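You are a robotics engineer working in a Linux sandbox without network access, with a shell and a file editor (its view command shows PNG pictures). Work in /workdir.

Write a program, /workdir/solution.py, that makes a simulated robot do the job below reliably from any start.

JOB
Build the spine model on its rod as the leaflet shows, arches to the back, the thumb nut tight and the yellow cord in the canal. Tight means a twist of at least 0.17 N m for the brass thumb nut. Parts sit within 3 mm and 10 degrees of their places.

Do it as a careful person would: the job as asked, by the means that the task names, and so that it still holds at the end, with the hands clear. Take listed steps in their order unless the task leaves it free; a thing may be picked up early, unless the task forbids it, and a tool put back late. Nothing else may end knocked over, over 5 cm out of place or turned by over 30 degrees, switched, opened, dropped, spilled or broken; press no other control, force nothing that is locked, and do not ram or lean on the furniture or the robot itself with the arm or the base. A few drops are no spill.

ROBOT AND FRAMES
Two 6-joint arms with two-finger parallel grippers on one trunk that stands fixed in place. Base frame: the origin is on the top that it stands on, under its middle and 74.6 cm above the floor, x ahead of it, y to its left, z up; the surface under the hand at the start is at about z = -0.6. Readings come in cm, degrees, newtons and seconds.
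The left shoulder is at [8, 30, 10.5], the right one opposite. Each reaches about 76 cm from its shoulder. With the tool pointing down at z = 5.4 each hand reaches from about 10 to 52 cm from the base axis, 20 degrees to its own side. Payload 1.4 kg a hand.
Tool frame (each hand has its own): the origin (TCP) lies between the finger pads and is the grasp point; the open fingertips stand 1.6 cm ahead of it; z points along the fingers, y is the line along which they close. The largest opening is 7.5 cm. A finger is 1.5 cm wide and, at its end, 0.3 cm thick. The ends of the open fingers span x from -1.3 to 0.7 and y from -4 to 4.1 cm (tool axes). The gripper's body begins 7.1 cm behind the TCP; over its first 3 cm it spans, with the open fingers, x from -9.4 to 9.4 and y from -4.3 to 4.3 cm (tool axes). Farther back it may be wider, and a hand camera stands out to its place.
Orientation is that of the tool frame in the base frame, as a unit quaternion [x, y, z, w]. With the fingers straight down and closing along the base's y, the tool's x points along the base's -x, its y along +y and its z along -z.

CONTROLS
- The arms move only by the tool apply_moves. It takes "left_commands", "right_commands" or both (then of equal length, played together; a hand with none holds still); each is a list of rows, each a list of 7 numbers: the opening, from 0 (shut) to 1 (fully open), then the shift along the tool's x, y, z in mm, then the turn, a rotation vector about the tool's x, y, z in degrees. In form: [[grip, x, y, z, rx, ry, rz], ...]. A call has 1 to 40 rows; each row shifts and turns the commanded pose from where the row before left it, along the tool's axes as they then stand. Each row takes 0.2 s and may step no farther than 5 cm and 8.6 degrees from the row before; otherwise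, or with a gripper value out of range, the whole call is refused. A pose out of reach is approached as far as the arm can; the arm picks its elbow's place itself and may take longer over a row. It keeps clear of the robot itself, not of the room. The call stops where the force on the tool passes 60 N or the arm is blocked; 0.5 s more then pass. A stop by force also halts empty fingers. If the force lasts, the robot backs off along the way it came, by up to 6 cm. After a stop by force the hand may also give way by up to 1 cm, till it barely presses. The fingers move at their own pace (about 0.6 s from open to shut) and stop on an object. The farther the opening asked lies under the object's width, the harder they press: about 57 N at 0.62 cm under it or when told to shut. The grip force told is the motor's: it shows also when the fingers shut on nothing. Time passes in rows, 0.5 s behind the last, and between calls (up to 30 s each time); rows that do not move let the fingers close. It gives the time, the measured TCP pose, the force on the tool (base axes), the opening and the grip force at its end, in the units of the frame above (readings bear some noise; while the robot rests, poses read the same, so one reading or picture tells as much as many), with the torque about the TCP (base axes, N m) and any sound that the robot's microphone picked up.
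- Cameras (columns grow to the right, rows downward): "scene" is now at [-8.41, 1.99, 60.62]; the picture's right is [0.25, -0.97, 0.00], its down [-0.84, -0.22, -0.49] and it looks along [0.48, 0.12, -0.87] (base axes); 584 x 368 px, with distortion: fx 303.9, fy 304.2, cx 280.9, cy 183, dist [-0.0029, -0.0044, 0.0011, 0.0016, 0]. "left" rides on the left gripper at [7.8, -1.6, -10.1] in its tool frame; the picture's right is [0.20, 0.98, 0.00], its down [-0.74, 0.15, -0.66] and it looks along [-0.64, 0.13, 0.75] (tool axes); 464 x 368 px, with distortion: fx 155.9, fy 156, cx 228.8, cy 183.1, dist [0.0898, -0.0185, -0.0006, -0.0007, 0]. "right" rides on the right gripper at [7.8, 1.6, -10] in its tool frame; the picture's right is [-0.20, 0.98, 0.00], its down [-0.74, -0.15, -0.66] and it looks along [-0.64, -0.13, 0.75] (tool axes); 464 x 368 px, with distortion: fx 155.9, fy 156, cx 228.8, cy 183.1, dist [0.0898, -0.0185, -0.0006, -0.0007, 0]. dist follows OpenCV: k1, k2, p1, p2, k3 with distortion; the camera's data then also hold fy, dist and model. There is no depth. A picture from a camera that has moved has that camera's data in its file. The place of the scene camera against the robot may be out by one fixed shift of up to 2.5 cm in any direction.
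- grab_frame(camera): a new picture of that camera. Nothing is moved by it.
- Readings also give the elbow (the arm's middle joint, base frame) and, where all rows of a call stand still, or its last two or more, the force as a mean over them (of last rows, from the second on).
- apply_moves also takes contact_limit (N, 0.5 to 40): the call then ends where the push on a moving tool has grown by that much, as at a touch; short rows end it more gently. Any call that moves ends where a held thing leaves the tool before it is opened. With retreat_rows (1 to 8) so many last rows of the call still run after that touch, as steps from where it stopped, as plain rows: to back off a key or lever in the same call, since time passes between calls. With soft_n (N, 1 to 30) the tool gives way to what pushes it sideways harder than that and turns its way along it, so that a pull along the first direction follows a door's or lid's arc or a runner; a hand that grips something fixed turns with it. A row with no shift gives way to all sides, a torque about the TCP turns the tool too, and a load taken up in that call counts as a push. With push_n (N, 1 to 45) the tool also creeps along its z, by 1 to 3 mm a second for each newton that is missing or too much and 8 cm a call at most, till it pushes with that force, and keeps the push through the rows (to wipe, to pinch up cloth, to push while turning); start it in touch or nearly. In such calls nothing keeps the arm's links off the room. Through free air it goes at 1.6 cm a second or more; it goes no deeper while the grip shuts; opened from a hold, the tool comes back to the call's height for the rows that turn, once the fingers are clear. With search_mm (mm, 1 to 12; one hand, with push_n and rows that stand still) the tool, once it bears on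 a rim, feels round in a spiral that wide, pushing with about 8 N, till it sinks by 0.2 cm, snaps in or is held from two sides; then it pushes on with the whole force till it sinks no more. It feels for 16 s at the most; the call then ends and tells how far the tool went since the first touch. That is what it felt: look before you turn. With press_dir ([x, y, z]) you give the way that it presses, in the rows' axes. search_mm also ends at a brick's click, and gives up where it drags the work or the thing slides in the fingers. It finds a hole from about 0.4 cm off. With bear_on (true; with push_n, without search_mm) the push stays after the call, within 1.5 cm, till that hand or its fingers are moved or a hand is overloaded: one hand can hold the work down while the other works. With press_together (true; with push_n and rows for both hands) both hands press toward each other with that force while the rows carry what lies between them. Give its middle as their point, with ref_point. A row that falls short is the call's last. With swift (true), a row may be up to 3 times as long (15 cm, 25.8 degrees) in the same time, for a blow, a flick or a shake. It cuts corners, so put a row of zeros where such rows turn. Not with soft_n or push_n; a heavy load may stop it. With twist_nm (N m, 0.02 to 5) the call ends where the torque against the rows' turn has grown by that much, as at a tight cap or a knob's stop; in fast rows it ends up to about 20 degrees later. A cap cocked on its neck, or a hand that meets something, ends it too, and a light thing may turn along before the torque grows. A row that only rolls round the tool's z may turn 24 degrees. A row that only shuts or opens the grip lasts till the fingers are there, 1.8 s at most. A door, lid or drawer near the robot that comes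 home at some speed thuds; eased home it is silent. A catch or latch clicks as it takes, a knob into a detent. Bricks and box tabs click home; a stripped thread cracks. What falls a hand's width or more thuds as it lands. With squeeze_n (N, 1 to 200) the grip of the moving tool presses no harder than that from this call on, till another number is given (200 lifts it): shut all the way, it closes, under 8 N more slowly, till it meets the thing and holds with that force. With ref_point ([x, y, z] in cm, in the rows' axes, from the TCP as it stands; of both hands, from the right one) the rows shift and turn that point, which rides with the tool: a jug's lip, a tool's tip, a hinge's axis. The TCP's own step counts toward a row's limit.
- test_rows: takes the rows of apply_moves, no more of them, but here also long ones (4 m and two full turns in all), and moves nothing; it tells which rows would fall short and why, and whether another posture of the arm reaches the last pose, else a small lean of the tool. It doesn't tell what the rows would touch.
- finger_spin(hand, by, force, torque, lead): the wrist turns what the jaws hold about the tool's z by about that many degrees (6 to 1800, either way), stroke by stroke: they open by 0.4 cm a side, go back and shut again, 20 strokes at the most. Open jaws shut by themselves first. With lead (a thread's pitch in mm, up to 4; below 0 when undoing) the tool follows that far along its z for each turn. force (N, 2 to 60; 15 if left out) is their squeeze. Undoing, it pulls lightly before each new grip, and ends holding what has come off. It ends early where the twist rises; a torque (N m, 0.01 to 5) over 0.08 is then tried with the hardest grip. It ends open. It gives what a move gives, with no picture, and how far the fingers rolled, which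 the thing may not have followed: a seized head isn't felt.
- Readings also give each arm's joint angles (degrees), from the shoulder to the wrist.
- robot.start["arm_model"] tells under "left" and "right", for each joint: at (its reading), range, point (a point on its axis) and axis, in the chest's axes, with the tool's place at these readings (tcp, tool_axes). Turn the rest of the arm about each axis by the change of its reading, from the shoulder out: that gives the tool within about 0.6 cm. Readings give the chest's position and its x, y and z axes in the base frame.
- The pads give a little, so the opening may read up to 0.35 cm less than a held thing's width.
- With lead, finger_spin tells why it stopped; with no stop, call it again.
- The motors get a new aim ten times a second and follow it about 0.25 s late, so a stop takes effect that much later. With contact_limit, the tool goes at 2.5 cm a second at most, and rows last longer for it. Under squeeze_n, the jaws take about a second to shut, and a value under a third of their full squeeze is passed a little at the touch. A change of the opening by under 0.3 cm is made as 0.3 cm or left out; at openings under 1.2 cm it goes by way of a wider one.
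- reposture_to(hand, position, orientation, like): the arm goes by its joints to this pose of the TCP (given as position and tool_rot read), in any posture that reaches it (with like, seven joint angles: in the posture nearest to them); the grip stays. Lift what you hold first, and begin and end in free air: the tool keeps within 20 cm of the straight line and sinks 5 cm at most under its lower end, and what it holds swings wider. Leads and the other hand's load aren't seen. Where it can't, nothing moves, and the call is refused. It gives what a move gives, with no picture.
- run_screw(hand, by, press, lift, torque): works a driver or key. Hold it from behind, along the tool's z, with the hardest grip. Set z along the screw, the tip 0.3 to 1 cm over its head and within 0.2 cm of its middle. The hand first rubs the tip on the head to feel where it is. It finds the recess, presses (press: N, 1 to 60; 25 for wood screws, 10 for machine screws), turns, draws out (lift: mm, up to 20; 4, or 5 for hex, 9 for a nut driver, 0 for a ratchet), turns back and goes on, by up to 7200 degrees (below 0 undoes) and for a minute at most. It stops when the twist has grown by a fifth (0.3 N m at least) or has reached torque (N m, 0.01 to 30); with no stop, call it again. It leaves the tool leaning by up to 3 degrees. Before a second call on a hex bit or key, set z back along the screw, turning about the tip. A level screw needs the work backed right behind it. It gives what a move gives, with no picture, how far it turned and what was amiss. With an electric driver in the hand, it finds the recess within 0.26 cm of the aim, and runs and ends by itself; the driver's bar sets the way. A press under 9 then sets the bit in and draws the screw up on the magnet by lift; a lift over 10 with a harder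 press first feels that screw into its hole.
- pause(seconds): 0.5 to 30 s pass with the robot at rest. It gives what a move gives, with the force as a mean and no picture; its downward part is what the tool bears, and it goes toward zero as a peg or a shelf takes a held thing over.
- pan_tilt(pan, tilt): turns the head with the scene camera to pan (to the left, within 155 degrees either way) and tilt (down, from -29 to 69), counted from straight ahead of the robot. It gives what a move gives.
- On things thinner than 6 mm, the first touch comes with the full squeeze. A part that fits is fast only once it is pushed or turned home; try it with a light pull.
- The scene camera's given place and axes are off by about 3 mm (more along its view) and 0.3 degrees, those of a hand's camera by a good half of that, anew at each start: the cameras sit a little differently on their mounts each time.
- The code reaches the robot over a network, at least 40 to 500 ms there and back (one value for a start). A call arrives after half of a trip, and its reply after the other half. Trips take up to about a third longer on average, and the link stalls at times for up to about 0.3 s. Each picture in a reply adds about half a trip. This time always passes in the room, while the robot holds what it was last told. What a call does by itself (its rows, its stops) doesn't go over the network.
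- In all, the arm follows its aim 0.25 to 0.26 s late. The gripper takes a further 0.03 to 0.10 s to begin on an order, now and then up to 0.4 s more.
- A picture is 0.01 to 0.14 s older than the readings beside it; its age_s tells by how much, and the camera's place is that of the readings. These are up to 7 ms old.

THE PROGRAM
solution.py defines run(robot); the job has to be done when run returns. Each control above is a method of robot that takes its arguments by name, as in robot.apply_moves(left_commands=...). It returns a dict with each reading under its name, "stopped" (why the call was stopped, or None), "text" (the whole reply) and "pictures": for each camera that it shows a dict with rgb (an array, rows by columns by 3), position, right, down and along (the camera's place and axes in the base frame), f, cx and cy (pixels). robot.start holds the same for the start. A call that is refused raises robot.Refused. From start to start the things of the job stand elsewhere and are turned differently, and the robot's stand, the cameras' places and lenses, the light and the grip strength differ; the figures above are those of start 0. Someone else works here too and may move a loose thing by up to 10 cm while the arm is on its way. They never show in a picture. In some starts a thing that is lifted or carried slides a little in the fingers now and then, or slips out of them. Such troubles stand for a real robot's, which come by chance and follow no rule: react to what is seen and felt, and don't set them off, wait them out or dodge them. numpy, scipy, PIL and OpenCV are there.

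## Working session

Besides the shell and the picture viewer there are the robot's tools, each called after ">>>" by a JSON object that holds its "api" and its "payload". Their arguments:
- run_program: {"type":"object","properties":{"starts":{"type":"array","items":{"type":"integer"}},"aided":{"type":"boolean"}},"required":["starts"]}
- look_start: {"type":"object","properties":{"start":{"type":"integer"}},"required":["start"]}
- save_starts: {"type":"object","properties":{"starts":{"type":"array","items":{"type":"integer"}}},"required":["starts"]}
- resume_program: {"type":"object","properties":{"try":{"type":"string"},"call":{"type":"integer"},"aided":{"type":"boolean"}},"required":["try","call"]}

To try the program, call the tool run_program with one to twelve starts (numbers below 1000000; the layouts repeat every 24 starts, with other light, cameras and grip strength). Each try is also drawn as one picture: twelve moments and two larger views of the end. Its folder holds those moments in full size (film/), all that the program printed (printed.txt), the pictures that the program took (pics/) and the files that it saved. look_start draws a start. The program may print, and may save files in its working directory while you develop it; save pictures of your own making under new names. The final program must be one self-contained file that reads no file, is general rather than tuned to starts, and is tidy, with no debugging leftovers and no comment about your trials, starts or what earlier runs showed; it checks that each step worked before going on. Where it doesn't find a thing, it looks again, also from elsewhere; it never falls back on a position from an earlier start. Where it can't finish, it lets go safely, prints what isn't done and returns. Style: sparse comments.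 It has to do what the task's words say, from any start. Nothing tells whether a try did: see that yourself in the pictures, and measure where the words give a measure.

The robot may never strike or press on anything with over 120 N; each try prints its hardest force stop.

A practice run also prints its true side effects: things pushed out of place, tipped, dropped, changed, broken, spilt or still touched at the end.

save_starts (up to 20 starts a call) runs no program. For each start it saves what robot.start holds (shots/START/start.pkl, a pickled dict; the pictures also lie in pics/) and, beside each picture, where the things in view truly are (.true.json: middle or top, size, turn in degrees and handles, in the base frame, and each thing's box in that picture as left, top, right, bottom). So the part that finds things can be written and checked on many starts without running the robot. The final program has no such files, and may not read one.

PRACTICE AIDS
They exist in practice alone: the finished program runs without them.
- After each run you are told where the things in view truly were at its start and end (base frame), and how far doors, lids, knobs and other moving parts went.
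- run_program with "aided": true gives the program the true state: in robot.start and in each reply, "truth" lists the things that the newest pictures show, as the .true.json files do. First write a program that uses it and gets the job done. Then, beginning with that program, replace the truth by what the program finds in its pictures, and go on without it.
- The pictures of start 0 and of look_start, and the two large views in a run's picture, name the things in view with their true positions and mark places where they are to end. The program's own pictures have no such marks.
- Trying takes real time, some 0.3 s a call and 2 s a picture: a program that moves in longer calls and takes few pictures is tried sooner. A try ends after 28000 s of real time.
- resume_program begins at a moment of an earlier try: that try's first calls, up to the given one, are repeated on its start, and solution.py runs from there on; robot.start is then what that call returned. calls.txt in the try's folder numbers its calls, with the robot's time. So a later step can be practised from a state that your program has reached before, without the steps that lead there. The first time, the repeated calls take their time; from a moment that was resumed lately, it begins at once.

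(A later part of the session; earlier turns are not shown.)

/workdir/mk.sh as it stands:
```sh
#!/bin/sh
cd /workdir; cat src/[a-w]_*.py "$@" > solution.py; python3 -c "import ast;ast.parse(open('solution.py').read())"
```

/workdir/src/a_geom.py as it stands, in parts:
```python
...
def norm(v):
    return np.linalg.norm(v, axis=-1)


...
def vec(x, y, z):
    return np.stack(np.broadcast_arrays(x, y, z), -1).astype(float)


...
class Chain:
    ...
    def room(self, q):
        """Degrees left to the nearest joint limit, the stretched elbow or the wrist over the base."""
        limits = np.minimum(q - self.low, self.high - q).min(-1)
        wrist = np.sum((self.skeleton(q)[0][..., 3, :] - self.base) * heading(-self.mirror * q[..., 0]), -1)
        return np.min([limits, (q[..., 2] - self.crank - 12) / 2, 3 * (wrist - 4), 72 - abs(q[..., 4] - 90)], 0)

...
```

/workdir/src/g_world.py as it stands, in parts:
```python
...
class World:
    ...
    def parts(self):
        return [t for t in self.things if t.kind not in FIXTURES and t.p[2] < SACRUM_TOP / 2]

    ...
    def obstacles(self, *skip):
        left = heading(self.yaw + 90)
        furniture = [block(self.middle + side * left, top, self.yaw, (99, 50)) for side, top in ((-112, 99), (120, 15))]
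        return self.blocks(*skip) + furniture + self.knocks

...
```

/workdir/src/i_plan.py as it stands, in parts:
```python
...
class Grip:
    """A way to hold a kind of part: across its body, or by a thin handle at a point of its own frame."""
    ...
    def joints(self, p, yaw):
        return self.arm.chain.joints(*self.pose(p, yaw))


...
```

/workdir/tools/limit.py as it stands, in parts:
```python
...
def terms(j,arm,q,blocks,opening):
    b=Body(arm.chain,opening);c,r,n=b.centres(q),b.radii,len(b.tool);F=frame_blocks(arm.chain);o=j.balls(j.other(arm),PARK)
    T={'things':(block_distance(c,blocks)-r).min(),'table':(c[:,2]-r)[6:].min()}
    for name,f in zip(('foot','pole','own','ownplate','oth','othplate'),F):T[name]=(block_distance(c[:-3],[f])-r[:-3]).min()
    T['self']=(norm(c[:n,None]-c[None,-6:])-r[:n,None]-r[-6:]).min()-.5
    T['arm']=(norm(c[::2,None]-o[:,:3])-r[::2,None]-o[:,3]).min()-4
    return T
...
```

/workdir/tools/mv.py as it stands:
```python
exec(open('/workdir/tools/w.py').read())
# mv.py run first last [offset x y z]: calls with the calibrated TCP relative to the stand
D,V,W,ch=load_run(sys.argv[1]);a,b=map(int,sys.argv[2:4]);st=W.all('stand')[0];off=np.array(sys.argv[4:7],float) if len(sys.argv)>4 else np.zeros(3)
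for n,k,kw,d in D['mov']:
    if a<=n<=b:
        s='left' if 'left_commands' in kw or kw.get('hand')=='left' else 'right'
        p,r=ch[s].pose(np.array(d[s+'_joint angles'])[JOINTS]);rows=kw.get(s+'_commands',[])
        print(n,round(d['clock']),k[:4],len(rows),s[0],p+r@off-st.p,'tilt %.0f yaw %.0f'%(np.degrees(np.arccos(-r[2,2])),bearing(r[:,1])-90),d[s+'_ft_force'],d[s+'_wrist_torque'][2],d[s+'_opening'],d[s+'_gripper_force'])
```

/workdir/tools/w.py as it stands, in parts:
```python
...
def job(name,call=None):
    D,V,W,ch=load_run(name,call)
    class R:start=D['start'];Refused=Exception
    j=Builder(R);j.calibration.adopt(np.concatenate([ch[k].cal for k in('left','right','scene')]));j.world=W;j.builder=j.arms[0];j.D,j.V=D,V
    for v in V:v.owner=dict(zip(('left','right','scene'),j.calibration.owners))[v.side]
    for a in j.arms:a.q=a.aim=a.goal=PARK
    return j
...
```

>>> {"api": "run_program", "payload": {"starts": [214,209,202,215,219,220,221,222,223,225,227,229], "aided": true}}

```text
start 214: the program ran to its end; ended at 1770 s after 1099 calls; force stops 0; side effects: none; picture: runs/058_start214/film.png
truly, at the start (base frame, cm): spinal disc middle [29.4, -7.1, 0.2], turned 71.0 degrees; red tipped vertebra middle [38.3, 27.8, 1.0], turned -159.0 degrees; spinal disc middle [40.9, -23.3, 0.2], turned 98.0 degrees; orange tipped vertebra middle [22.0, 10.0, 1.0], turned 59.0 degrees; spinal disc middle [13.8, -0.7, 0.2], turned -37.0 degrees; yellow tipped vertebra middle [47.2, 58.2, 1.0], turned 158.0 degrees; spinal disc middle [24.3, -14.5, 0.2], turned 117.0 degrees; green tipped vertebra middle [20.6, 26.9, 1.0], turned -127.0 degrees; spinal disc middle [13.9, -24.5, 0.2], turned -102.0 degrees; blue tipped vertebra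 middle [45.0, 46.0, 1.0], turned 62.0 degrees; spinal disc middle [22.5, -32.7, 0.2], turned 54.0 degrees; purple tipped vertebra middle [21.6, 47.0, 0.9], turned -142.0 degrees; black collar middle [5.5, -8.5, 0.2], turned -130.0 degrees; spinal cord model middle [40.1, -13.6, 0.6], turned 59.0 degrees; brass thumb nut middle [49.4, -9.3, 0.5], turned -100.0 degrees; cord holder middle [33.3, -19.1, 3.7], turned -96.0 degrees
truly, at the end (base frame, cm): red tipped vertebra middle [37.7, 9.2, 7.4], turned -113.0 degrees; spinal disc middle [35.2, 10.2, 12.4], turned -112.0 degrees; orange tipped vertebra middle [37.7, 9.2, 10.7], turned -113.0 degrees; spinal disc middle [35.2, 10.2, 15.6], turned 68.0 degrees; yellow tipped vertebra middle [37.8, 9.1, 14.0], turned -113.0 degrees; green tipped vertebra middle [37.8, 9.2, 17.2], turned -112.0 degrees; spinal disc middle [35.2, 10.2, 18.8], turned 69.0 degrees; blue tipped vertebra middle [37.8, 9.1, 20.4], turned -114.0 degrees; spinal disc middle [35.2, 10.2, 21.9], turned -114.0 degrees; purple tipped vertebra middle [37.9, 9.1, 23.5], turned -113.0 degrees; black collar middle [35.2, 10.2, 25.0], turned 11.0 degrees; spinal cord model middle [37.8, 8.9, 21.8], turned 57.0 degrees; brass thumb nut middle [35.2, 10.2, 26.1], turned -119.0 degrees

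start 209: the program ran to its end; ended at 1544 s after 928 calls; force stops 0; side effects: none; picture: runs/058_start209/film.png
truly, at the start (base frame, cm): spinal disc middle [35.8, -1.7, 0.0], turned -106.0 degrees; red tipped vertebra middle [43.1, 50.8, 0.8], turned 84.0 degrees; spinal disc middle [24.9, -34.8, 0.0], turned 37.0 degrees; orange tipped vertebra middle [23.3, 27.9, 0.8], turned -21.0 degrees; spinal disc middle [50.8, 2.3, 0.0], turned -147.0 degrees; yellow tipped vertebra middle [31.1, 63.6, 0.8], turned -9.0 degrees; spinal disc middle [31.7, -16.5, 0.0], turned -102.0 degrees; green tipped vertebra middle [19.6, 16.6, 0.8], turned 88.0 degrees; spinal disc middle [56.2, -4.6, 0.0], turned 160.0 degrees; blue tipped vertebra middle [45.1, 62.8, 0.8], turned 94.0 degrees; spinal disc middle [20.8, -18.9, 0.0], turned -44.0 degrees; purple tipped vertebra middle [32.7, 40.3, 0.7], turned -17.0 degrees; black collar middle [7.1, -6.2, 0.0], turned 131.0 degrees; spinal cord model middle [43.7, -31.0, 0.4], turned 83.0 degrees; brass thumb nut middle [26.6, -28.7, 0.3], turned 20.0 degrees; cord holder middle [41.6, -24.3, 3.5], turned -96.0 degrees
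truly, at the end (base frame, cm): spinal disc middle [36.4, 15.6, 8.8], turned -98.0 degrees; red tipped vertebra middle [39.1, 15.1, 7.2], turned -98.0 degrees; spinal disc middle [36.4, 15.5, 21.7], turned -100.0 degrees; orange tipped vertebra middle [39.1, 15.1, 10.5], turned -99.0 degrees; yellow tipped vertebra middle [39.2, 15.0, 13.7], turned -99.0 degrees; spinal disc middle [36.5, 15.6, 15.3], turned -99.0 degrees; green tipped vertebra middle [39.2, 15.0, 16.9], turned -100.0 degrees; spinal disc middle [36.5, 15.6, 12.1], turned -99.0 degrees; blue tipped vertebra middle [39.2, 15.0, 20.1], turned -101.0 degrees; spinal disc middle [36.5, 15.6, 18.5], turned 80.0 degrees; purple tipped vertebra middle [39.2, 14.9, 23.2], turned -103.0 degrees; black collar middle [36.4, 15.6, 24.7], turned -71.0 degrees; spinal cord model middle [39.1, 15.3, 21.5], turned 109.0 degrees; brass thumb nut middle [36.4, 15.5, 25.8], turned -119.0 degrees

start 202: the program ran to its end; ended at 1367 s after 852 calls; force stops 0; side effects: none; picture: runs/058_start202/film.png
truly, at the start (base frame, cm): spinal disc middle [37.5, -0.6, 0.2], turned 38.0 degrees; red tipped vertebra middle [31.6, 36.5, 1.1], turned -102.0 degrees; spinal disc middle [50.5, 7.1, 0.2], turned -8.0 degrees; orange tipped vertebra middle [15.7, 7.8, 1.1], turned -171.0 degrees; spinal disc middle [16.9, -13.8, 0.2], turned -17.0 degrees; yellow tipped vertebra middle [24.3, 58.1, 1.0], turned 68.0 degrees; spinal disc middle [30.8, -11.2, 0.2], turned 67.0 degrees; green tipped vertebra middle [42.4, 29.3, 1.0], turned 86.0 degrees; spinal disc middle [14.9, 27.6, 0.2], turned -126.0 degrees; blue tipped vertebra middle [36.4, 53.2, 1.0], turned -22.0 degrees; spinal disc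 middle [43.5, -7.4, 0.2], turned -108.0 degrees; purple tipped vertebra middle [17.7, 36.7, 0.9], turned 75.0 degrees; black collar middle [17.0, -24.2, 0.2], turned -31.0 degrees; spinal cord model middle [46.4, -2.5, 0.6], turned -163.0 degrees; brass thumb nut middle [46.1, -20.3, 0.5], turned -72.0 degrees; cord holder middle [36.9, -25.0, 3.7], turned -99.0 degrees
truly, at the end (base frame, cm): spinal disc middle [33.4, 14.9, 9.0], turned 81.0 degrees; red tipped vertebra middle [36.0, 14.4, 7.4], turned -101.0 degrees; orange tipped vertebra middle [36.0, 14.4, 10.7], turned -101.0 degrees; spinal disc middle [33.4, 15.0, 18.8], turned 80.0 degrees; yellow tipped vertebra middle [36.1, 14.4, 14.0], turned -102.0 degrees; spinal disc middle [33.4, 15.0, 15.6], turned 80.0 degrees; green tipped vertebra middle [36.1, 14.5, 17.2], turned -100.0 degrees; spinal disc middle [33.3, 15.0, 21.9], turned -100.0 degrees; blue tipped vertebra middle [36.1, 14.5, 20.4], turned -100.0 degrees; spinal disc middle [33.4, 14.9, 12.3], turned -100.0 degrees; purple tipped vertebra middle [36.2, 14.4, 23.4], turned -101.0 degrees; black collar middle [33.3, 15.0, 25.0], turned 43.0 degrees; spinal cord model middle [36.1, 14.6, 21.8], turned 89.0 degrees; brass thumb nut middle [33.4, 14.9, 26.1], turned -154.0 degrees

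start 215: the program ran to its end; ended at 1347 s after 787 calls; force stops 0; side effects: none; picture: runs/058_start215/film.png
truly, at the start (base frame, cm): spinal disc middle [34.2, -3.8, -0.1], turned 39.0 degrees; red tipped vertebra middle [43.8, 39.5, 0.8], turned -32.0 degrees; spinal disc middle [51.9, -7.6, -0.1], turned -19.0 degrees; orange tipped vertebra middle [20.8, 59.8, 0.8], turned 64.0 degrees; spinal disc middle [23.3, -15.1, -0.1], turned 144.0 degrees; yellow tipped vertebra middle [32.9, 54.7, 0.8], turned -85.0 degrees; spinal disc middle [38.7, -11.1, -0.1], turned -6.0 degrees; green tipped vertebra middle [19.2, 18.8, 0.7], turned 49.0 degrees; spinal disc middle [42.1, -5.1, -0.1], turned 12.0 degrees; blue tipped vertebra middle [48.9, 54.0, 0.7], turned 90.0 degrees; spinal disc middle [51.2, 12.3, -0.1], turned 127.0 degrees; black collar middle [42.6, -16.9, 0.0], turned 159.0 degrees; spinal cord model middle [30.3, -15.6, 0.3], turned -56.0 degrees; brass thumb nut middle [27.4, -1.2, 0.2], turned 42.0 degrees; cord holder middle [38.5, -25.4, 3.4], turned -97.0 degrees; spine stand middle [35.3, 14.3, 13.2], turned -97.0 degrees
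truly, at the end (base frame, cm): spinal disc middle [34.0, 14.4, 12.1], turned 83.0 degrees; red tipped vertebra middle [36.7, 14.1, 7.2], turned -97.0 degrees; spinal disc middle [34.0, 14.4, 15.4], turned 82.0 degrees; orange tipped vertebra middle [36.7, 14.1, 10.5], turned -96.0 degrees; spinal disc middle [34.0, 14.4, 21.7], turned -97.0 degrees; yellow tipped vertebra middle [36.7, 14.0, 13.8], turned -98.0 degrees; spinal disc middle [34.0, 14.4, 18.6], turned 82.0 degrees; green tipped vertebra middle [36.8, 14.0, 17.0], turned -98.0 degrees; blue tipped vertebra middle [36.8, 14.0, 20.1], turned -97.0 degrees; purple tipped vertebra middle [36.8, 14.0, 23.2], turned -98.0 degrees; black collar middle [34.0, 14.4, 24.7], turned -167.0 degrees; spinal cord model middle [36.9, 13.9, 21.5], turned 91.0 degrees; brass thumb nut middle [34.0, 14.4, 25.9], turned 87.0 degrees

start 219: the program ran to its end; ended at 1320 s after 766 calls; force stops 0; side effects: none; picture: runs/058_start219/film.png
truly, at the start (base frame, cm): spinal disc middle [24.0, -5.4, -0.4], turned 79.0 degrees; red tipped vertebra middle [28.6, 49.2, 0.5], turned -156.0 degrees; spinal disc middle [41.2, 0.1, -0.4], turned -82.0 degrees; orange tipped vertebra middle [20.3, 34.1, 0.5], turned 82.0 degrees; spinal disc middle [21.7, 2.0, -0.4], turned -174.0 degrees; yellow tipped vertebra middle [27.3, 63.2, 0.5], turned 158.0 degrees; spinal disc middle [21.2, 9.6, -0.4], turned 115.0 degrees; green tipped vertebra middle [11.3, 53.9, 0.4], turned 82.0 degrees; spinal disc middle [4.1, -11.9, -0.4], turned 71.0 degrees; blue tipped vertebra middle [42.4, 61.5, 0.4], turned -27.0 degrees; spinal disc middle [59.7, 13.0, -0.4], turned 44.0 degrees; purple tipped vertebra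 middle [34.9, 36.6, 0.3], turned -64.0 degrees; black collar middle [27.9, -17.0, -0.3], turned -121.0 degrees; spinal cord model middle [31.6, -11.0, 0.0], turned 105.0 degrees; brass thumb nut middle [53.1, -10.9, -0.1], turned 68.0 degrees; cord holder middle [44.3, -20.0, 3.1], turned -88.0 degrees
truly, at the end (base frame, cm): spinal disc middle [33.4, 19.1, 18.2], turned 88.0 degrees; red tipped vertebra middle [36.0, 18.9, 6.9], turned -92.0 degrees; spinal disc middle [33.4, 19.0, 8.5], turned -91.0 degrees; orange tipped vertebra middle [36.1, 18.9, 10.2], turned -93.0 degrees; spinal disc middle [33.4, 19.0, 15.0], turned -92.0 degrees; yellow tipped vertebra middle [36.1, 18.9, 13.4], turned -93.0 degrees; spinal disc middle [33.4, 19.0, 11.8], turned 88.0 degrees; green tipped vertebra middle [36.1, 18.8, 16.7], turned -93.0 degrees; spinal disc middle [33.4, 19.0, 21.4], turned -93.0 degrees; blue tipped vertebra middle [36.2, 18.9, 19.8], turned -93.0 degrees; purple tipped vertebra middle [36.2, 19.0, 22.9], turned -92.0 degrees; black collar middle [33.3, 19.1, 24.4], turned -50.0 degrees; spinal cord model middle [36.2, 19.1, 21.2], turned 99.0 degrees; brass thumb nut middle [33.3, 19.0, 25.6], turned 158.0 degrees

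start 220: the program ran to its end; ended at 1770 s after 1087 calls; force stops 0; side effects: none; picture: runs/058_start220/film.png
truly, at the start (base frame, cm): spinal disc middle [28.6, 36.0, 0.3], turned 159.0 degrees; red tipped vertebra middle [37.0, 44.4, 1.2], turned -1.0 degrees; spinal disc middle [13.4, -0.6, 0.3], turned -51.0 degrees; orange tipped vertebra middle [13.2, 43.1, 1.2], turned 138.0 degrees; spinal disc middle [16.9, 8.3, 0.3], turned 167.0 degrees; yellow tipped vertebra middle [17.6, 70.7, 1.1], turned -9.0 degrees; spinal disc middle [49.8, 8.6, 0.3], turned 49.0 degrees; green tipped vertebra middle [16.7, 19.9, 1.1], turned 63.0 degrees; spinal disc middle [25.9, 6.0, 0.3], turned 42.0 degrees; blue tipped vertebra middle [57.3, 72.1, 1.1], turned -4.0 degrees; spinal disc middle [49.0, -1.5, 0.3], turned -176.0 degrees; purple tipped vertebra middle [15.9, 59.2, 1.0], turned 98.0 degrees; black collar middle [41.4, -4.0, 0.3], turned 30.0 degrees; spinal cord model middle [45.9, -1.0, 0.7], turned -23.0 degrees; brass thumb nut middle [37.9, 5.0, 0.6], turned -35.0 degrees; spine stand middle [35.7, 20.8, 13.5], turned -90.0 degrees
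truly, at the end (base frame, cm): spinal disc middle [31.1, 20.6, 9.2], turned 95.0 degrees; red tipped vertebra middle [33.8, 20.7, 7.5], turned -87.0 degrees; spinal disc middle [31.1, 20.7, 22.0], turned 93.0 degrees; orange tipped vertebra middle [33.8, 20.8, 10.8], turned -88.0 degrees; spinal disc middle [31.1, 20.6, 18.9], turned -87.0 degrees; yellow tipped vertebra middle [33.8, 20.7, 14.1], turned -87.0 degrees; green tipped vertebra middle [33.9, 20.7, 17.3], turned -89.0 degrees; spinal disc middle [31.1, 20.7, 12.4], turned 95.0 degrees; blue tipped vertebra middle [33.9, 20.7, 20.4], turned -89.0 degrees; spinal disc middle [31.1, 20.7, 15.7], turned -86.0 degrees; purple tipped vertebra middle [33.9, 20.7, 23.5], turned -89.0 degrees; black collar middle [31.0, 20.7, 25.0], turned 74.0 degrees; spinal cord model middle [33.8, 21.0, 21.8], turned -77.0 degrees; brass thumb nut middle [31.1, 20.6, 26.2], turned 89.0 degrees

start 221: the program ran to its end; ended at 1478 s after 849 calls; force stops 0; side effects: none; picture: runs/058_start221/film.png
truly, at the start (base frame, cm): spinal disc middle [8.6, -7.2, -0.1], turned 17.0 degrees; red tipped vertebra middle [35.4, 31.8, 0.8], turned 62.0 degrees; spinal disc middle [42.0, -11.7, -0.1], turned -24.0 degrees; orange tipped vertebra middle [12.2, 49.3, 0.8], turned 123.0 degrees; spinal disc middle [29.9, -12.6, -0.1], turned -14.0 degrees; yellow tipped vertebra middle [28.3, 62.7, 0.7], turned -150.0 degrees; spinal disc middle [12.7, 13.7, -0.1], turned -111.0 degrees; green tipped vertebra middle [47.3, 27.1, 0.7], turned 77.0 degrees; spinal disc middle [50.2, -14.3, -0.1], turned -24.0 degrees; blue tipped vertebra middle [48.1, 50.1, 0.7], turned -76.0 degrees; spinal disc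 middle [52.2, 0.9, -0.1], turned -62.0 degrees; purple tipped vertebra middle [17.5, 29.9, 0.6], turned -35.0 degrees; black collar middle [38.3, -0.4, -0.1], turned -48.0 degrees; spinal cord model middle [53.4, -14.5, 0.7], turned 93.0 degrees; brass thumb nut middle [40.5, -6.4, 0.2], turned 175.0 degrees; cord holder middle [39.2, -25.8, 3.4], turned -97.0 degrees
truly, at the end (base frame, cm): spinal disc middle [34.3, 14.1, 21.6], turned 81.0 degrees; red tipped vertebra middle [37.0, 13.6, 7.1], turned -98.0 degrees; spinal disc middle [34.3, 14.0, 8.8], turned 83.0 degrees; orange tipped vertebra middle [37.0, 13.6, 10.4], turned -98.0 degrees; spinal disc middle [34.3, 14.0, 15.3], turned 81.0 degrees; yellow tipped vertebra middle [37.1, 13.6, 13.7], turned -99.0 degrees; spinal disc middle [34.4, 14.1, 18.5], turned -99.0 degrees; green tipped vertebra middle [37.0, 13.5, 16.9], turned -100.0 degrees; spinal disc middle [34.4, 14.0, 12.0], turned 82.0 degrees; blue tipped vertebra middle [37.1, 13.6, 20.0], turned -99.0 degrees; spinal disc middle [34.3, 14.0, 5.5], turned 84.0 degrees; purple tipped vertebra middle [37.1, 13.6, 23.1], turned -100.0 degrees; black collar middle [34.3, 14.1, 24.6], turned -31.0 degrees; spinal cord model middle [37.0, 13.3, 21.4], turned 95.0 degrees; brass thumb nut middle [34.3, 14.0, 25.8], turned -52.0 degrees

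start 222: the program ran to its end; ended at 1506 s after 884 calls; force stops 0; side effects: none; picture: runs/058_start222/film.png
truly, at the start (base frame, cm): spinal disc middle [52.2, -1.8, -0.1], turned -79.0 degrees; red tipped vertebra middle [45.8, 50.5, 0.8], turned -88.0 degrees; spinal disc middle [11.4, 13.6, -0.1], turned 111.0 degrees; orange tipped vertebra middle [33.0, 34.7, 0.8], turned -107.0 degrees; spinal disc middle [49.4, -14.3, -0.1], turned -41.0 degrees; yellow tipped vertebra middle [14.6, 62.6, 0.8], turned 35.0 degrees; spinal disc middle [22.4, -18.9, -0.1], turned -57.0 degrees; green tipped vertebra middle [45.5, 35.9, 0.7], turned 91.0 degrees; spinal disc middle [32.8, -13.9, -0.1], turned 157.0 degrees; blue tipped vertebra middle [44.6, 62.6, 0.7], turned 11.0 degrees; spinal disc middle [57.6, 16.2, -0.1], turned -142.0 degrees; purple tipped vertebra middle [20.2, 46.1, 0.6], turned 162.0 degrees; black collar middle [19.3, -6.3, 0.0], turned 49.0 degrees; spinal cord model middle [47.6, -2.9, 0.3], turned -111.0 degrees; brass thumb nut middle [7.0, -4.6, 0.2], turned 114.0 degrees; cord holder middle [41.9, -22.6, 3.4], turned -96.0 degrees
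truly, at the end (base frame, cm): spinal disc middle [36.5, 17.2, 8.8], turned -98.0 degrees; red tipped vertebra middle [39.1, 16.9, 7.2], turned -98.0 degrees; spinal disc middle [36.5, 17.3, 18.5], turned 84.0 degrees; orange tipped vertebra middle [39.2, 16.9, 10.5], turned -98.0 degrees; spinal disc middle [36.5, 17.3, 12.1], turned 82.0 degrees; yellow tipped vertebra middle [39.2, 16.9, 13.7], turned -97.0 degrees; spinal disc middle [36.5, 17.3, 21.7], turned 85.0 degrees; green tipped vertebra middle [39.3, 17.0, 17.0], turned -96.0 degrees; spinal disc middle [36.5, 17.3, 15.3], turned -97.0 degrees; blue tipped vertebra middle [39.3, 17.0, 20.1], turned -96.0 degrees; spinal disc middle [36.5, 17.3, 5.5], turned -98.0 degrees; purple tipped vertebra middle [39.4, 17.0, 23.2], turned -96.0 degrees; black collar middle [36.5, 17.3, 24.7], turned 125.0 degrees; spinal cord model middle [39.3, 17.3, 21.5], turned 74.0 degrees; brass thumb nut middle [36.5, 17.2, 25.9], turned 136.0 degrees

start 223: the program ran to its end; ended at 1647 s after 837 calls; force stops 0; side effects: none; picture: runs/058_start223/film.png
truly, at the start (base frame, cm): spinal disc middle [34.3, -65.4, -0.5], turned 158.0 degrees; red tipped vertebra middle [37.9, 10.4, 0.4], turned -162.0 degrees; spinal disc middle [24.6, -65.9, -0.5], turned 98.0 degrees; orange tipped vertebra middle [20.5, -15.9, 0.4], turned 145.0 degrees; spinal disc middle [30.8, -35.3, -0.5], turned -142.0 degrees; yellow tipped vertebra middle [14.2, 16.3, 0.4], turned -93.0 degrees; spinal disc middle [42.1, -57.9, -0.5], turned 150.0 degrees; green tipped vertebra middle [38.9, -3.6, 0.3], turned 91.0 degrees; spinal disc middle [60.9, -30.2, -0.5], turned 7.0 degrees; blue tipped vertebra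 middle [25.7, 26.2, 0.3], turned -4.0 degrees; purple tipped vertebra middle [28.4, 5.8, 0.2], turned -175.0 degrees; spinal cord model middle [40.9, -35.6, -0.1], turned 75.0 degrees; brass thumb nut middle [58.9, -23.9, -0.2], turned 75.0 degrees; spine stand middle [38.6, -18.5, 12.8], turned -84.0 degrees; cord holder middle [51.1, -56.4, 3.0], turned -84.0 degrees; leaflet middle [60.6, 3.6, 12.4], turned -78.0 degrees
truly, at the end (base frame, cm): spinal disc middle [37.4, -18.6, 18.1], turned -83.0 degrees; red tipped vertebra middle [40.1, -18.4, 6.8], turned -84.0 degrees; spinal disc middle [37.3, -18.6, 21.3], turned 96.0 degrees; orange tipped vertebra middle [40.1, -18.3, 10.1], turned -84.0 degrees; spinal disc middle [37.4, -18.6, 8.4], turned -83.0 degrees; yellow tipped vertebra middle [40.1, -18.3, 13.3], turned -83.0 degrees; spinal disc middle [37.4, -18.6, 14.9], turned 97.0 degrees; green tipped vertebra middle [40.1, -18.4, 16.6], turned -86.0 degrees; spinal disc middle [37.4, -18.6, 5.1], turned -85.0 degrees; blue tipped vertebra middle [40.2, -18.3, 19.7], turned -84.0 degrees; spinal disc middle [37.4, -18.6, 11.7], turned -84.0 degrees; purple tipped vertebra middle [40.2, -18.3, 22.8], turned -84.0 degrees; black collar middle [37.3, -18.6, 24.3], turned -105.0 degrees; spinal cord model middle [40.2, -18.2, 21.1], turned 107.0 degrees; brass thumb nut middle [37.4, -18.6, 25.5], turned 36.0 degrees

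start 225: the program ran to its end; ended at 1904 s after 1043 calls; force stops 0; side effects: none; picture: runs/058_start225/film.png
truly, at the start (base frame, cm): spinal disc middle [16.4, 3.7, -0.5], turned 99.0 degrees; red tipped vertebra middle [39.9, 31.4, 0.4], turned 15.0 degrees; spinal disc middle [45.0, -17.9, -0.5], turned -59.0 degrees; orange tipped vertebra middle [22.7, 35.3, 0.4], turned 99.0 degrees; spinal disc middle [16.2, -15.4, -0.5], turned -91.0 degrees; yellow tipped vertebra middle [31.1, 55.7, 0.3], turned 48.0 degrees; spinal disc middle [41.8, -7.6, -0.5], turned 101.0 degrees; green tipped vertebra middle [49.0, 0.5, 0.3], turned 165.0 degrees; spinal disc middle [25.4, -1.4, -0.5], turned -161.0 degrees; blue tipped vertebra middle [45.2, 46.0, 0.3], turned -27.0 degrees; spinal disc middle [34.4, -3.3, -0.5], turned 2.0 degrees; purple tipped vertebra middle [20.3, 17.0, 0.2], turned -146.0 degrees; black collar middle [18.1, -3.9, -0.5], turned -132.0 degrees; spinal cord model middle [38.3, -29.0, -0.1], turned 174.0 degrees; brass thumb nut middle [28.8, -10.1, -0.2], turned -81.0 degrees; cord holder middle [43.8, -30.9, 3.0], turned -85.0 degrees
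truly, at the end (base frame, cm): spinal disc middle [35.4, 10.4, 14.9], turned 77.0 degrees; red tipped vertebra middle [37.9, 9.8, 6.8], turned -103.0 degrees; spinal disc middle [35.4, 10.4, 11.7], turned 77.0 degrees; orange tipped vertebra middle [38.0, 9.9, 10.1], turned -102.0 degrees; spinal disc middle [35.4, 10.4, 21.3], turned -102.0 degrees; yellow tipped vertebra middle [38.0, 9.8, 13.3], turned -103.0 degrees; spinal disc middle [35.4, 10.4, 18.1], turned -103.0 degrees; green tipped vertebra middle [38.1, 9.7, 16.6], turned -103.0 degrees; spinal disc middle [35.4, 10.4, 8.4], turned -102.0 degrees; blue tipped vertebra middle [38.1, 9.7, 19.7], turned -103.0 degrees; purple tipped vertebra middle [38.2, 9.8, 22.8], turned -102.0 degrees; black collar middle [35.4, 10.5, 24.3], turned -56.0 degrees; spinal cord model middle [38.2, 10.0, 21.1], turned 90.0 degrees; brass thumb nut middle [35.4, 10.4, 25.4], turned -41.0 degrees

start 227: the program ran to its end; ended at 1590 s after 920 calls; force stops 0; side effects: none; picture: runs/058_start227/film.png
truly, at the start (base frame, cm): spinal disc middle [21.2, -10.0, -0.1], turned -29.0 degrees; red tipped vertebra middle [41.5, 21.5, 0.8], turned -84.0 degrees; spinal disc middle [45.1, -21.2, -0.1], turned 75.0 degrees; orange tipped vertebra middle [11.4, 13.5, 0.8], turned 126.0 degrees; yellow tipped vertebra middle [26.0, 25.5, 0.8], turned -125.0 degrees; spinal disc middle [37.2, -29.9, -0.1], turned -5.0 degrees; green tipped vertebra middle [41.0, 9.7, 0.7], turned -63.0 degrees; spinal disc middle [21.0, -23.5, -0.1], turned -42.0 degrees; blue tipped vertebra middle [40.0, 35.5, 0.7], turned -109.0 degrees; spinal disc middle [49.3, -12.6, -0.1], turned 71.0 degrees; purple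 tipped vertebra middle [18.0, 1.3, 0.6], turned -98.0 degrees; black collar middle [35.0, -39.7, 0.0], turned -14.0 degrees; spinal cord model middle [50.5, -32.3, 0.3], turned 148.0 degrees; brass thumb nut middle [28.6, -23.8, 0.2], turned -179.0 degrees; cord holder middle [45.9, -47.4, 3.4], turned -88.0 degrees; leaflet middle [58.7, 17.6, 12.8], turned -91.0 degrees
truly, at the end (base frame, cm): spinal disc middle [35.0, -8.8, 15.3], turned -88.0 degrees; red tipped vertebra middle [37.7, -8.6, 7.2], turned -87.0 degrees; spinal disc middle [35.0, -8.7, 8.8], turned 92.0 degrees; orange tipped vertebra middle [37.7, -8.7, 10.5], turned -88.0 degrees; spinal disc middle [35.0, -8.8, 21.7], turned 91.0 degrees; yellow tipped vertebra middle [37.7, -8.7, 13.7], turned -88.0 degrees; spinal disc middle [35.0, -8.8, 12.1], turned -88.0 degrees; green tipped vertebra middle [37.8, -8.7, 17.0], turned -89.0 degrees; spinal disc middle [35.0, -8.8, 18.5], turned 91.0 degrees; blue tipped vertebra middle [37.8, -8.6, 20.1], turned -88.0 degrees; purple tipped vertebra middle [37.8, -8.6, 23.2], turned -87.0 degrees; black collar middle [34.9, -8.7, 24.7], turned 17.0 degrees; spinal cord model middle [37.8, -8.9, 21.5], turned 99.0 degrees; brass thumb nut middle [35.0, -8.7, 25.9], turned 156.0 degrees

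start 229: the program ran to its end; ended at 1621 s after 857 calls; force stops 0; side effects: none; picture: runs/058_start229/film.png
truly, at the start (base frame, cm): spinal disc middle [25.8, -2.1, 0.3], turned 131.0 degrees; red tipped vertebra middle [47.2, 45.0, 1.2], turned 90.0 degrees; spinal disc middle [41.8, -16.3, 0.3], turned 19.0 degrees; orange tipped vertebra middle [20.0, 35.3, 1.2], turned 130.0 degrees; spinal disc middle [47.0, -29.2, 0.3], turned 101.0 degrees; yellow tipped vertebra middle [23.8, 55.1, 1.2], turned -57.0 degrees; spinal disc middle [58.4, 2.9, 0.3], turned -6.0 degrees; green tipped vertebra middle [42.7, 34.4, 1.1], turned 90.0 degrees; spinal disc middle [40.0, -1.9, 0.3], turned 144.0 degrees; blue tipped vertebra middle [41.0, 63.8, 1.1], turned -134.0 degrees; spinal disc middle [27.0, -27.5, 0.3], turned 139.0 degrees; purple tipped vertebra middle [17.7, 17.8, 1.0], turned 69.0 degrees; black collar middle [14.2, -19.5, 0.4], turned 127.0 degrees; spinal cord model middle [16.7, -12.4, 0.7], turned 44.0 degrees; brass thumb nut middle [20.8, 9.3, 0.6], turned -85.0 degrees; cord holder middle [37.7, -24.8, 3.8], turned -99.0 degrees
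truly, at the end (base frame, cm): spinal disc middle [34.2, 15.2, 12.5], turned -97.0 degrees; red tipped vertebra middle [36.9, 14.7, 7.6], turned -99.0 degrees; spinal disc middle [34.3, 15.2, 15.7], turned 83.0 degrees; orange tipped vertebra middle [36.9, 14.8, 10.9], turned -99.0 degrees; spinal disc middle [34.3, 15.2, 18.9], turned -98.0 degrees; yellow tipped vertebra middle [37.0, 14.8, 14.1], turned -97.0 degrees; spinal disc middle [34.2, 15.2, 9.2], turned 82.0 degrees; green tipped vertebra middle [36.9, 14.7, 17.4], turned -99.0 degrees; blue tipped vertebra middle [37.0, 14.8, 20.5], turned -99.0 degrees; spinal disc middle [34.2, 15.2, 22.1], turned -98.0 degrees; purple tipped vertebra middle [37.0, 14.9, 23.6], turned -98.0 degrees; black collar middle [34.2, 15.3, 25.1], turned -143.0 degrees; spinal cord model middle [37.1, 14.8, 21.9], turned 90.0 degrees; brass thumb nut middle [34.2, 15.2, 26.3], turned -56.0 degrees
```

```bash
cd /workdir; ./mk.sh; python3 tools/sum.py 214 220 | grep -v '^ *$' | sed -E 's/\|[a-z]{3} (put )*p1 //g; s/\/follow//' | tr -d '\n' | tr -s ' ' | cut -c1-2200; echo; for n in 209 202 215 219 221 222 223 225 227 229; do echo -n "$n:"; grep -c FAULT runs/058_start$n/printed.txt | tr '\n' ' '; grep -h "^Trouble\|^A view\|^Not done\|Error" runs/058_start$n/printed.txt | grep -v injected | cut -c9-70 | tr '\n' ';'; done
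```

```text
214 |yel put FAULT 454 mount/fetch/pick/jaws Trouble: injected |dis put p2 |pur put FAULT 821 mount/thread/probe/hover Trouble: injected put |col FAULT 1060 mount/thread/probe/hover Trouble: injected put p23 |col FAULT 1154 mount/thread/probe/shift/line Trouble: injected put p6 |nut p17 |tig FAULT 1350 tighten/stroke/jaws Trouble: injected |tig FAULT 1402 tighten/stroke/wind Trouble: injected |tig FAULT 1484 tighten/stroke/jaws Trouble: injected |tig snug0.43 |lay Trouble: the stand has moved |lay put FAULT 1706 lay_cord/insert_cord/gauge/probe/hover Trouble: injected put p2 |lay p2 gauge2.69 cord(0.04,-0.22,-0.05)5 The model is built. end@1770220 |dis EXPL['vertebra']@116 put p1 |red LOOK32@245 LOOK34@249 FAULT 282 mount/slide/line Trouble: injected put p1 |red Trouble: the stand has moved |red FAULT 344 mount/release/jaws Trouble: injected p1 |red |ora put FAULT 462 mount/slide/line Trouble: injected put p1 |dis put p3 |dis put FAULT 686 mount/slide/line Trouble: injected put p3 |dis p2 |blu put LOOK95@876 put p1 |col p2 |nut FAULT 1104 mount/thread/probe/hover Trouble: injected put p5 |nut LOOK124@1136 FAULT 1160 mount/thread/probe/shift/line Trouble: injected put p1 |nut LOOK133@1193 p5 |tig FAULT 1280 tighten/stroke/wind Trouble: injected |tig snug0.16 snug0.19 snug0.23 snug0.45 |lay put p3 gauge2.17 cord(-0.04,0.30,-0.05)4 The model is built. end@1770

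209:8 202:2  no way to take the disc; no way to take the disc;215:2 219:5 221:4  the left arm stopped: stopped in row 1 (left hand): the held ;222:8  the left arm stopped: stopped in row 1 (left hand): the held ;223:7 225:12  the left arm stopped: fell short; the cord sticks in the canal;227:10 229:10 
```

```bash
cd /workdir; grep -n -B6 -A3 "no way" runs/058_start202/printed.txt | cut -c1-150 | head -24; grep -A12 "no way" runs/058_start202/printed.txt | grep "look\|pick" | cut -c1-150; echo; awk '$1+0>=270 && $1+0<=325 || /FAULT 282/' runs/058_start220/printed.txt | cut -c1-130 | head -20; awk '$2>276 && $2<300' runs/058_start220/calls.txt | tr '\n' ' '
```

```text
103-703   probe 0.85 [-0.05  0.02 27.3 ] [ 0.18 -0.07 26.45]
104-706   seat [ 0.24 -0.05 19.43] 19.43 [2.8, -1.3, 2.7]
105-709 == mount disc call 409
106-716  look 86 purple True [20.37 36.04] [-0.21  0.05] 164.5 0.77 (array([17.7, 36.7,  0.9]), 75.0, 0)
107-724  pick purple left 180 -20 open 4.03 off [-0.11 -0.   -0.08]
108-734  put [38.  45.5] 330.0
109:Trouble: no way to take the disc
110-744 == mount disc call 427
111-744 explore ['disc']
112-744 explored sta(34,15)0.85 lea(65,35)0.76 hol(37,-25)0.85 nut(46,-20)0.83 cor(46,-0)0.78 col(17,-24)0.82 dis(34,15)0.90 red(34,15)0.84 dis(34,15)
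113-751  look 90 disc False [14.84 27.61] [-0.23 -0.08] -36.31 0.82 (array([14.9, 27.6,  0.2]), -126.0, 0)
114:Trouble: no way to take the disc
115-760 == mount disc call 436
116-760 explore ['disc']
117-760 explored sta(34,15)0.85 lea(65,35)0.76 hol(37,-25)0.85 nut(46,-20)0.83 cor(46,-0)0.78 col(17,-24)0.82 dis(34,15)0.90 red(34,15)0.84 dis(34,15)
751  look 90 disc False [14.84 27.61] [-0.23 -0.08] -36.31 0.82 (array([14.9, 27.6,  0.2]), -126.0, 0)
767  look 94 disc True [14.89 27.44] [-0.18 -0.25] -36.55 0.85 (array([14.9, 27.6,  0.2]), -126.0, 0)
775  pick disc left 28 -35 open 4.2 off [-0.21  0.    0.17]
787  look 96 disc True [24.08 49.14] [0.22 0.17] 59.37 0.85 (array([23.7, 49. ,  0.2]), -30.0, 0)
797  pick disc left 0 50 open 4.32 off [ 0.26 -0.   -0.05]

272   hover 4 at [-0.05 -0.01 27.75] err [ 0.    0.02 -0.05] bias [ 0.38 -0.01  0.47]
274   probe 0.76 [-0.05  0.02 27.3 ] [ 0.11 -0.01 26.54]
FAULT 282 mount/slide/line/follow
296  put [31.  45.5] 30.0
300 == mount red call 129
300   stand [-3.34 -0.12] 5.3 0.87
300 == mount red call 130
312 rod [30.87 20.67  0.  ] [-0.02  0.06  0.  ]
316  look 44 red True [30.77 45.41] [-0.21 -0.06] 29.22 0.8 (array([33.2, 46.6,  1.2]), -61.0, 0)
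118 277.5 s apply_moves 119 279.6 s apply_moves 120 281.3 s apply_moves 121 282.1 s reposture_to 122 282.9 s reposture_to 123 288.4 s apply_moves 124 291.6 s apply_moves 125 292.8 s apply_moves 126 293.8 s apply_moves 127 294.9 s apply_moves 128 296.3 s apply_moves 129 299.5 s apply_moves 130 299.6 s grab_frame 
```

```bash
cd /workdir && python3 tools/mv.py 058_start220 117 124; python3 - <<'E'
import sys;sys.path.insert(0,'tools')
from limit import *
j=job('058_start202');S=sorted(int(os.path.basename(f)[1:-4]) for f in glob.glob('runs/058_start202/S*.pkl'));j=job('058_start202',409)
t=min(j.world.parts(),key=lambda t:norm(t.p-[15,27.6,0]));print(t.p,t.yaw,j.arms[0].chain.cal[3:6],j.arms[1].chain.cal[3:6])
t.p=vec(14.86,27.5,0)
R=[]
for arm in j.arms:
    for tw in (-28,-14,0,14,28,73,90,107):
      for al in(0,180):
        for tilt in(-42,-38,-35,-30,-25,-20,0,12,25,36,44,51):
            g=Grip(arm,'disc',tw,tilt);q=g.joints(t.p,t.yaw+al)
            if arm.chain.room(q)>0:
                T=terms(j,arm,q,j.world.obstacles(*j.world.parts()),g.opening);R.append((min(T.values()),arm.side[0],tw+al,tilt,'room %.0f'%arm.chain.room(q),{a:round(float(b),1) for a,b in T.items() if b<.5}))
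for r in sorted(R,key=lambda r:-r[0])[:12]:print('%.2f'%r[0],*r[1:])
E
```

```text
117 276 appl 4 l [-0.53  0.07 26.2 ] tilt 54 yaw 0 [1.5, -0.9, 1.1] 0.01 5.07 50.4
118 278 appl 7 l [-0.54  0.13 20.5 ] tilt 55 yaw 0 [2.2, -1.0, 0.7] 0.03 5.07 49.8
119 280 appl 7 l [-0.51  0.05 14.5 ] tilt 55 yaw 0 [-4.5, -0.6, -0.4] 0.03 5.07 50.1
120 281 appl 5 l [-0.48  0.02 10.23] tilt 55 yaw 0 [-4.0, 0.2, 2.0] -0.01 5.07 49.5
121 282 repo 0 l [-0.49  0.02 10.19] tilt 55 yaw 0 [-1.6, 1.7, -2.2] -0.08 5.07 50.4
122 283 repo 0 l [-0.5  -0.03 10.14] tilt 55 yaw 0 [-0.5, 0.7, -1.0] -0.05 5.07 49.8
123 288 appl 24 l [-2.04  0.53 29.64] tilt 50 yaw -0 [-5.3, 0.8, -6.0] 0.04 5.07 49.9
124 292 appl 11 l [-4.25 24.15  6.93] tilt 54 yaw 30 [2.2, 1.5, 0.9] -0.05 5.07 49.8
[14.82 27.6   0.  ] -36.13983046459197 [0.75 0.2  0.24] [-0.61 -0.09  0.25]
0.78 r 0 -35 room 0 {}
0.75 r 0 -38 room 3 {}
0.40 l 28 -38 room 20 {'self': 0.4}
0.29 r 180 51 room 1 {'things': 0.3, 'table': 0.3}
0.11 r 166 51 room 18 {'table': 0.3, 'oth': 0.1}
0.07 l 28 -35 room 21 {'self': 0.1}
0.01 r 0 -42 room 6 {'table': 0.0}
-0.09 l 28 -42 room 19 {'things': -0.1, 'table': 0.0}
-0.26 l -14 -42 room 20 {'things': 0.1, 'table': 0.0, 'own': 0.1, 'self': -0.3}
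-0.30 l 73 -20 room 28 {'own': -0.3}
-0.31 l 73 -25 room 27 {'own': -0.3}
-0.32 l 73 -42 room 22 {'table': 0.0, 'own': -0.3}
```

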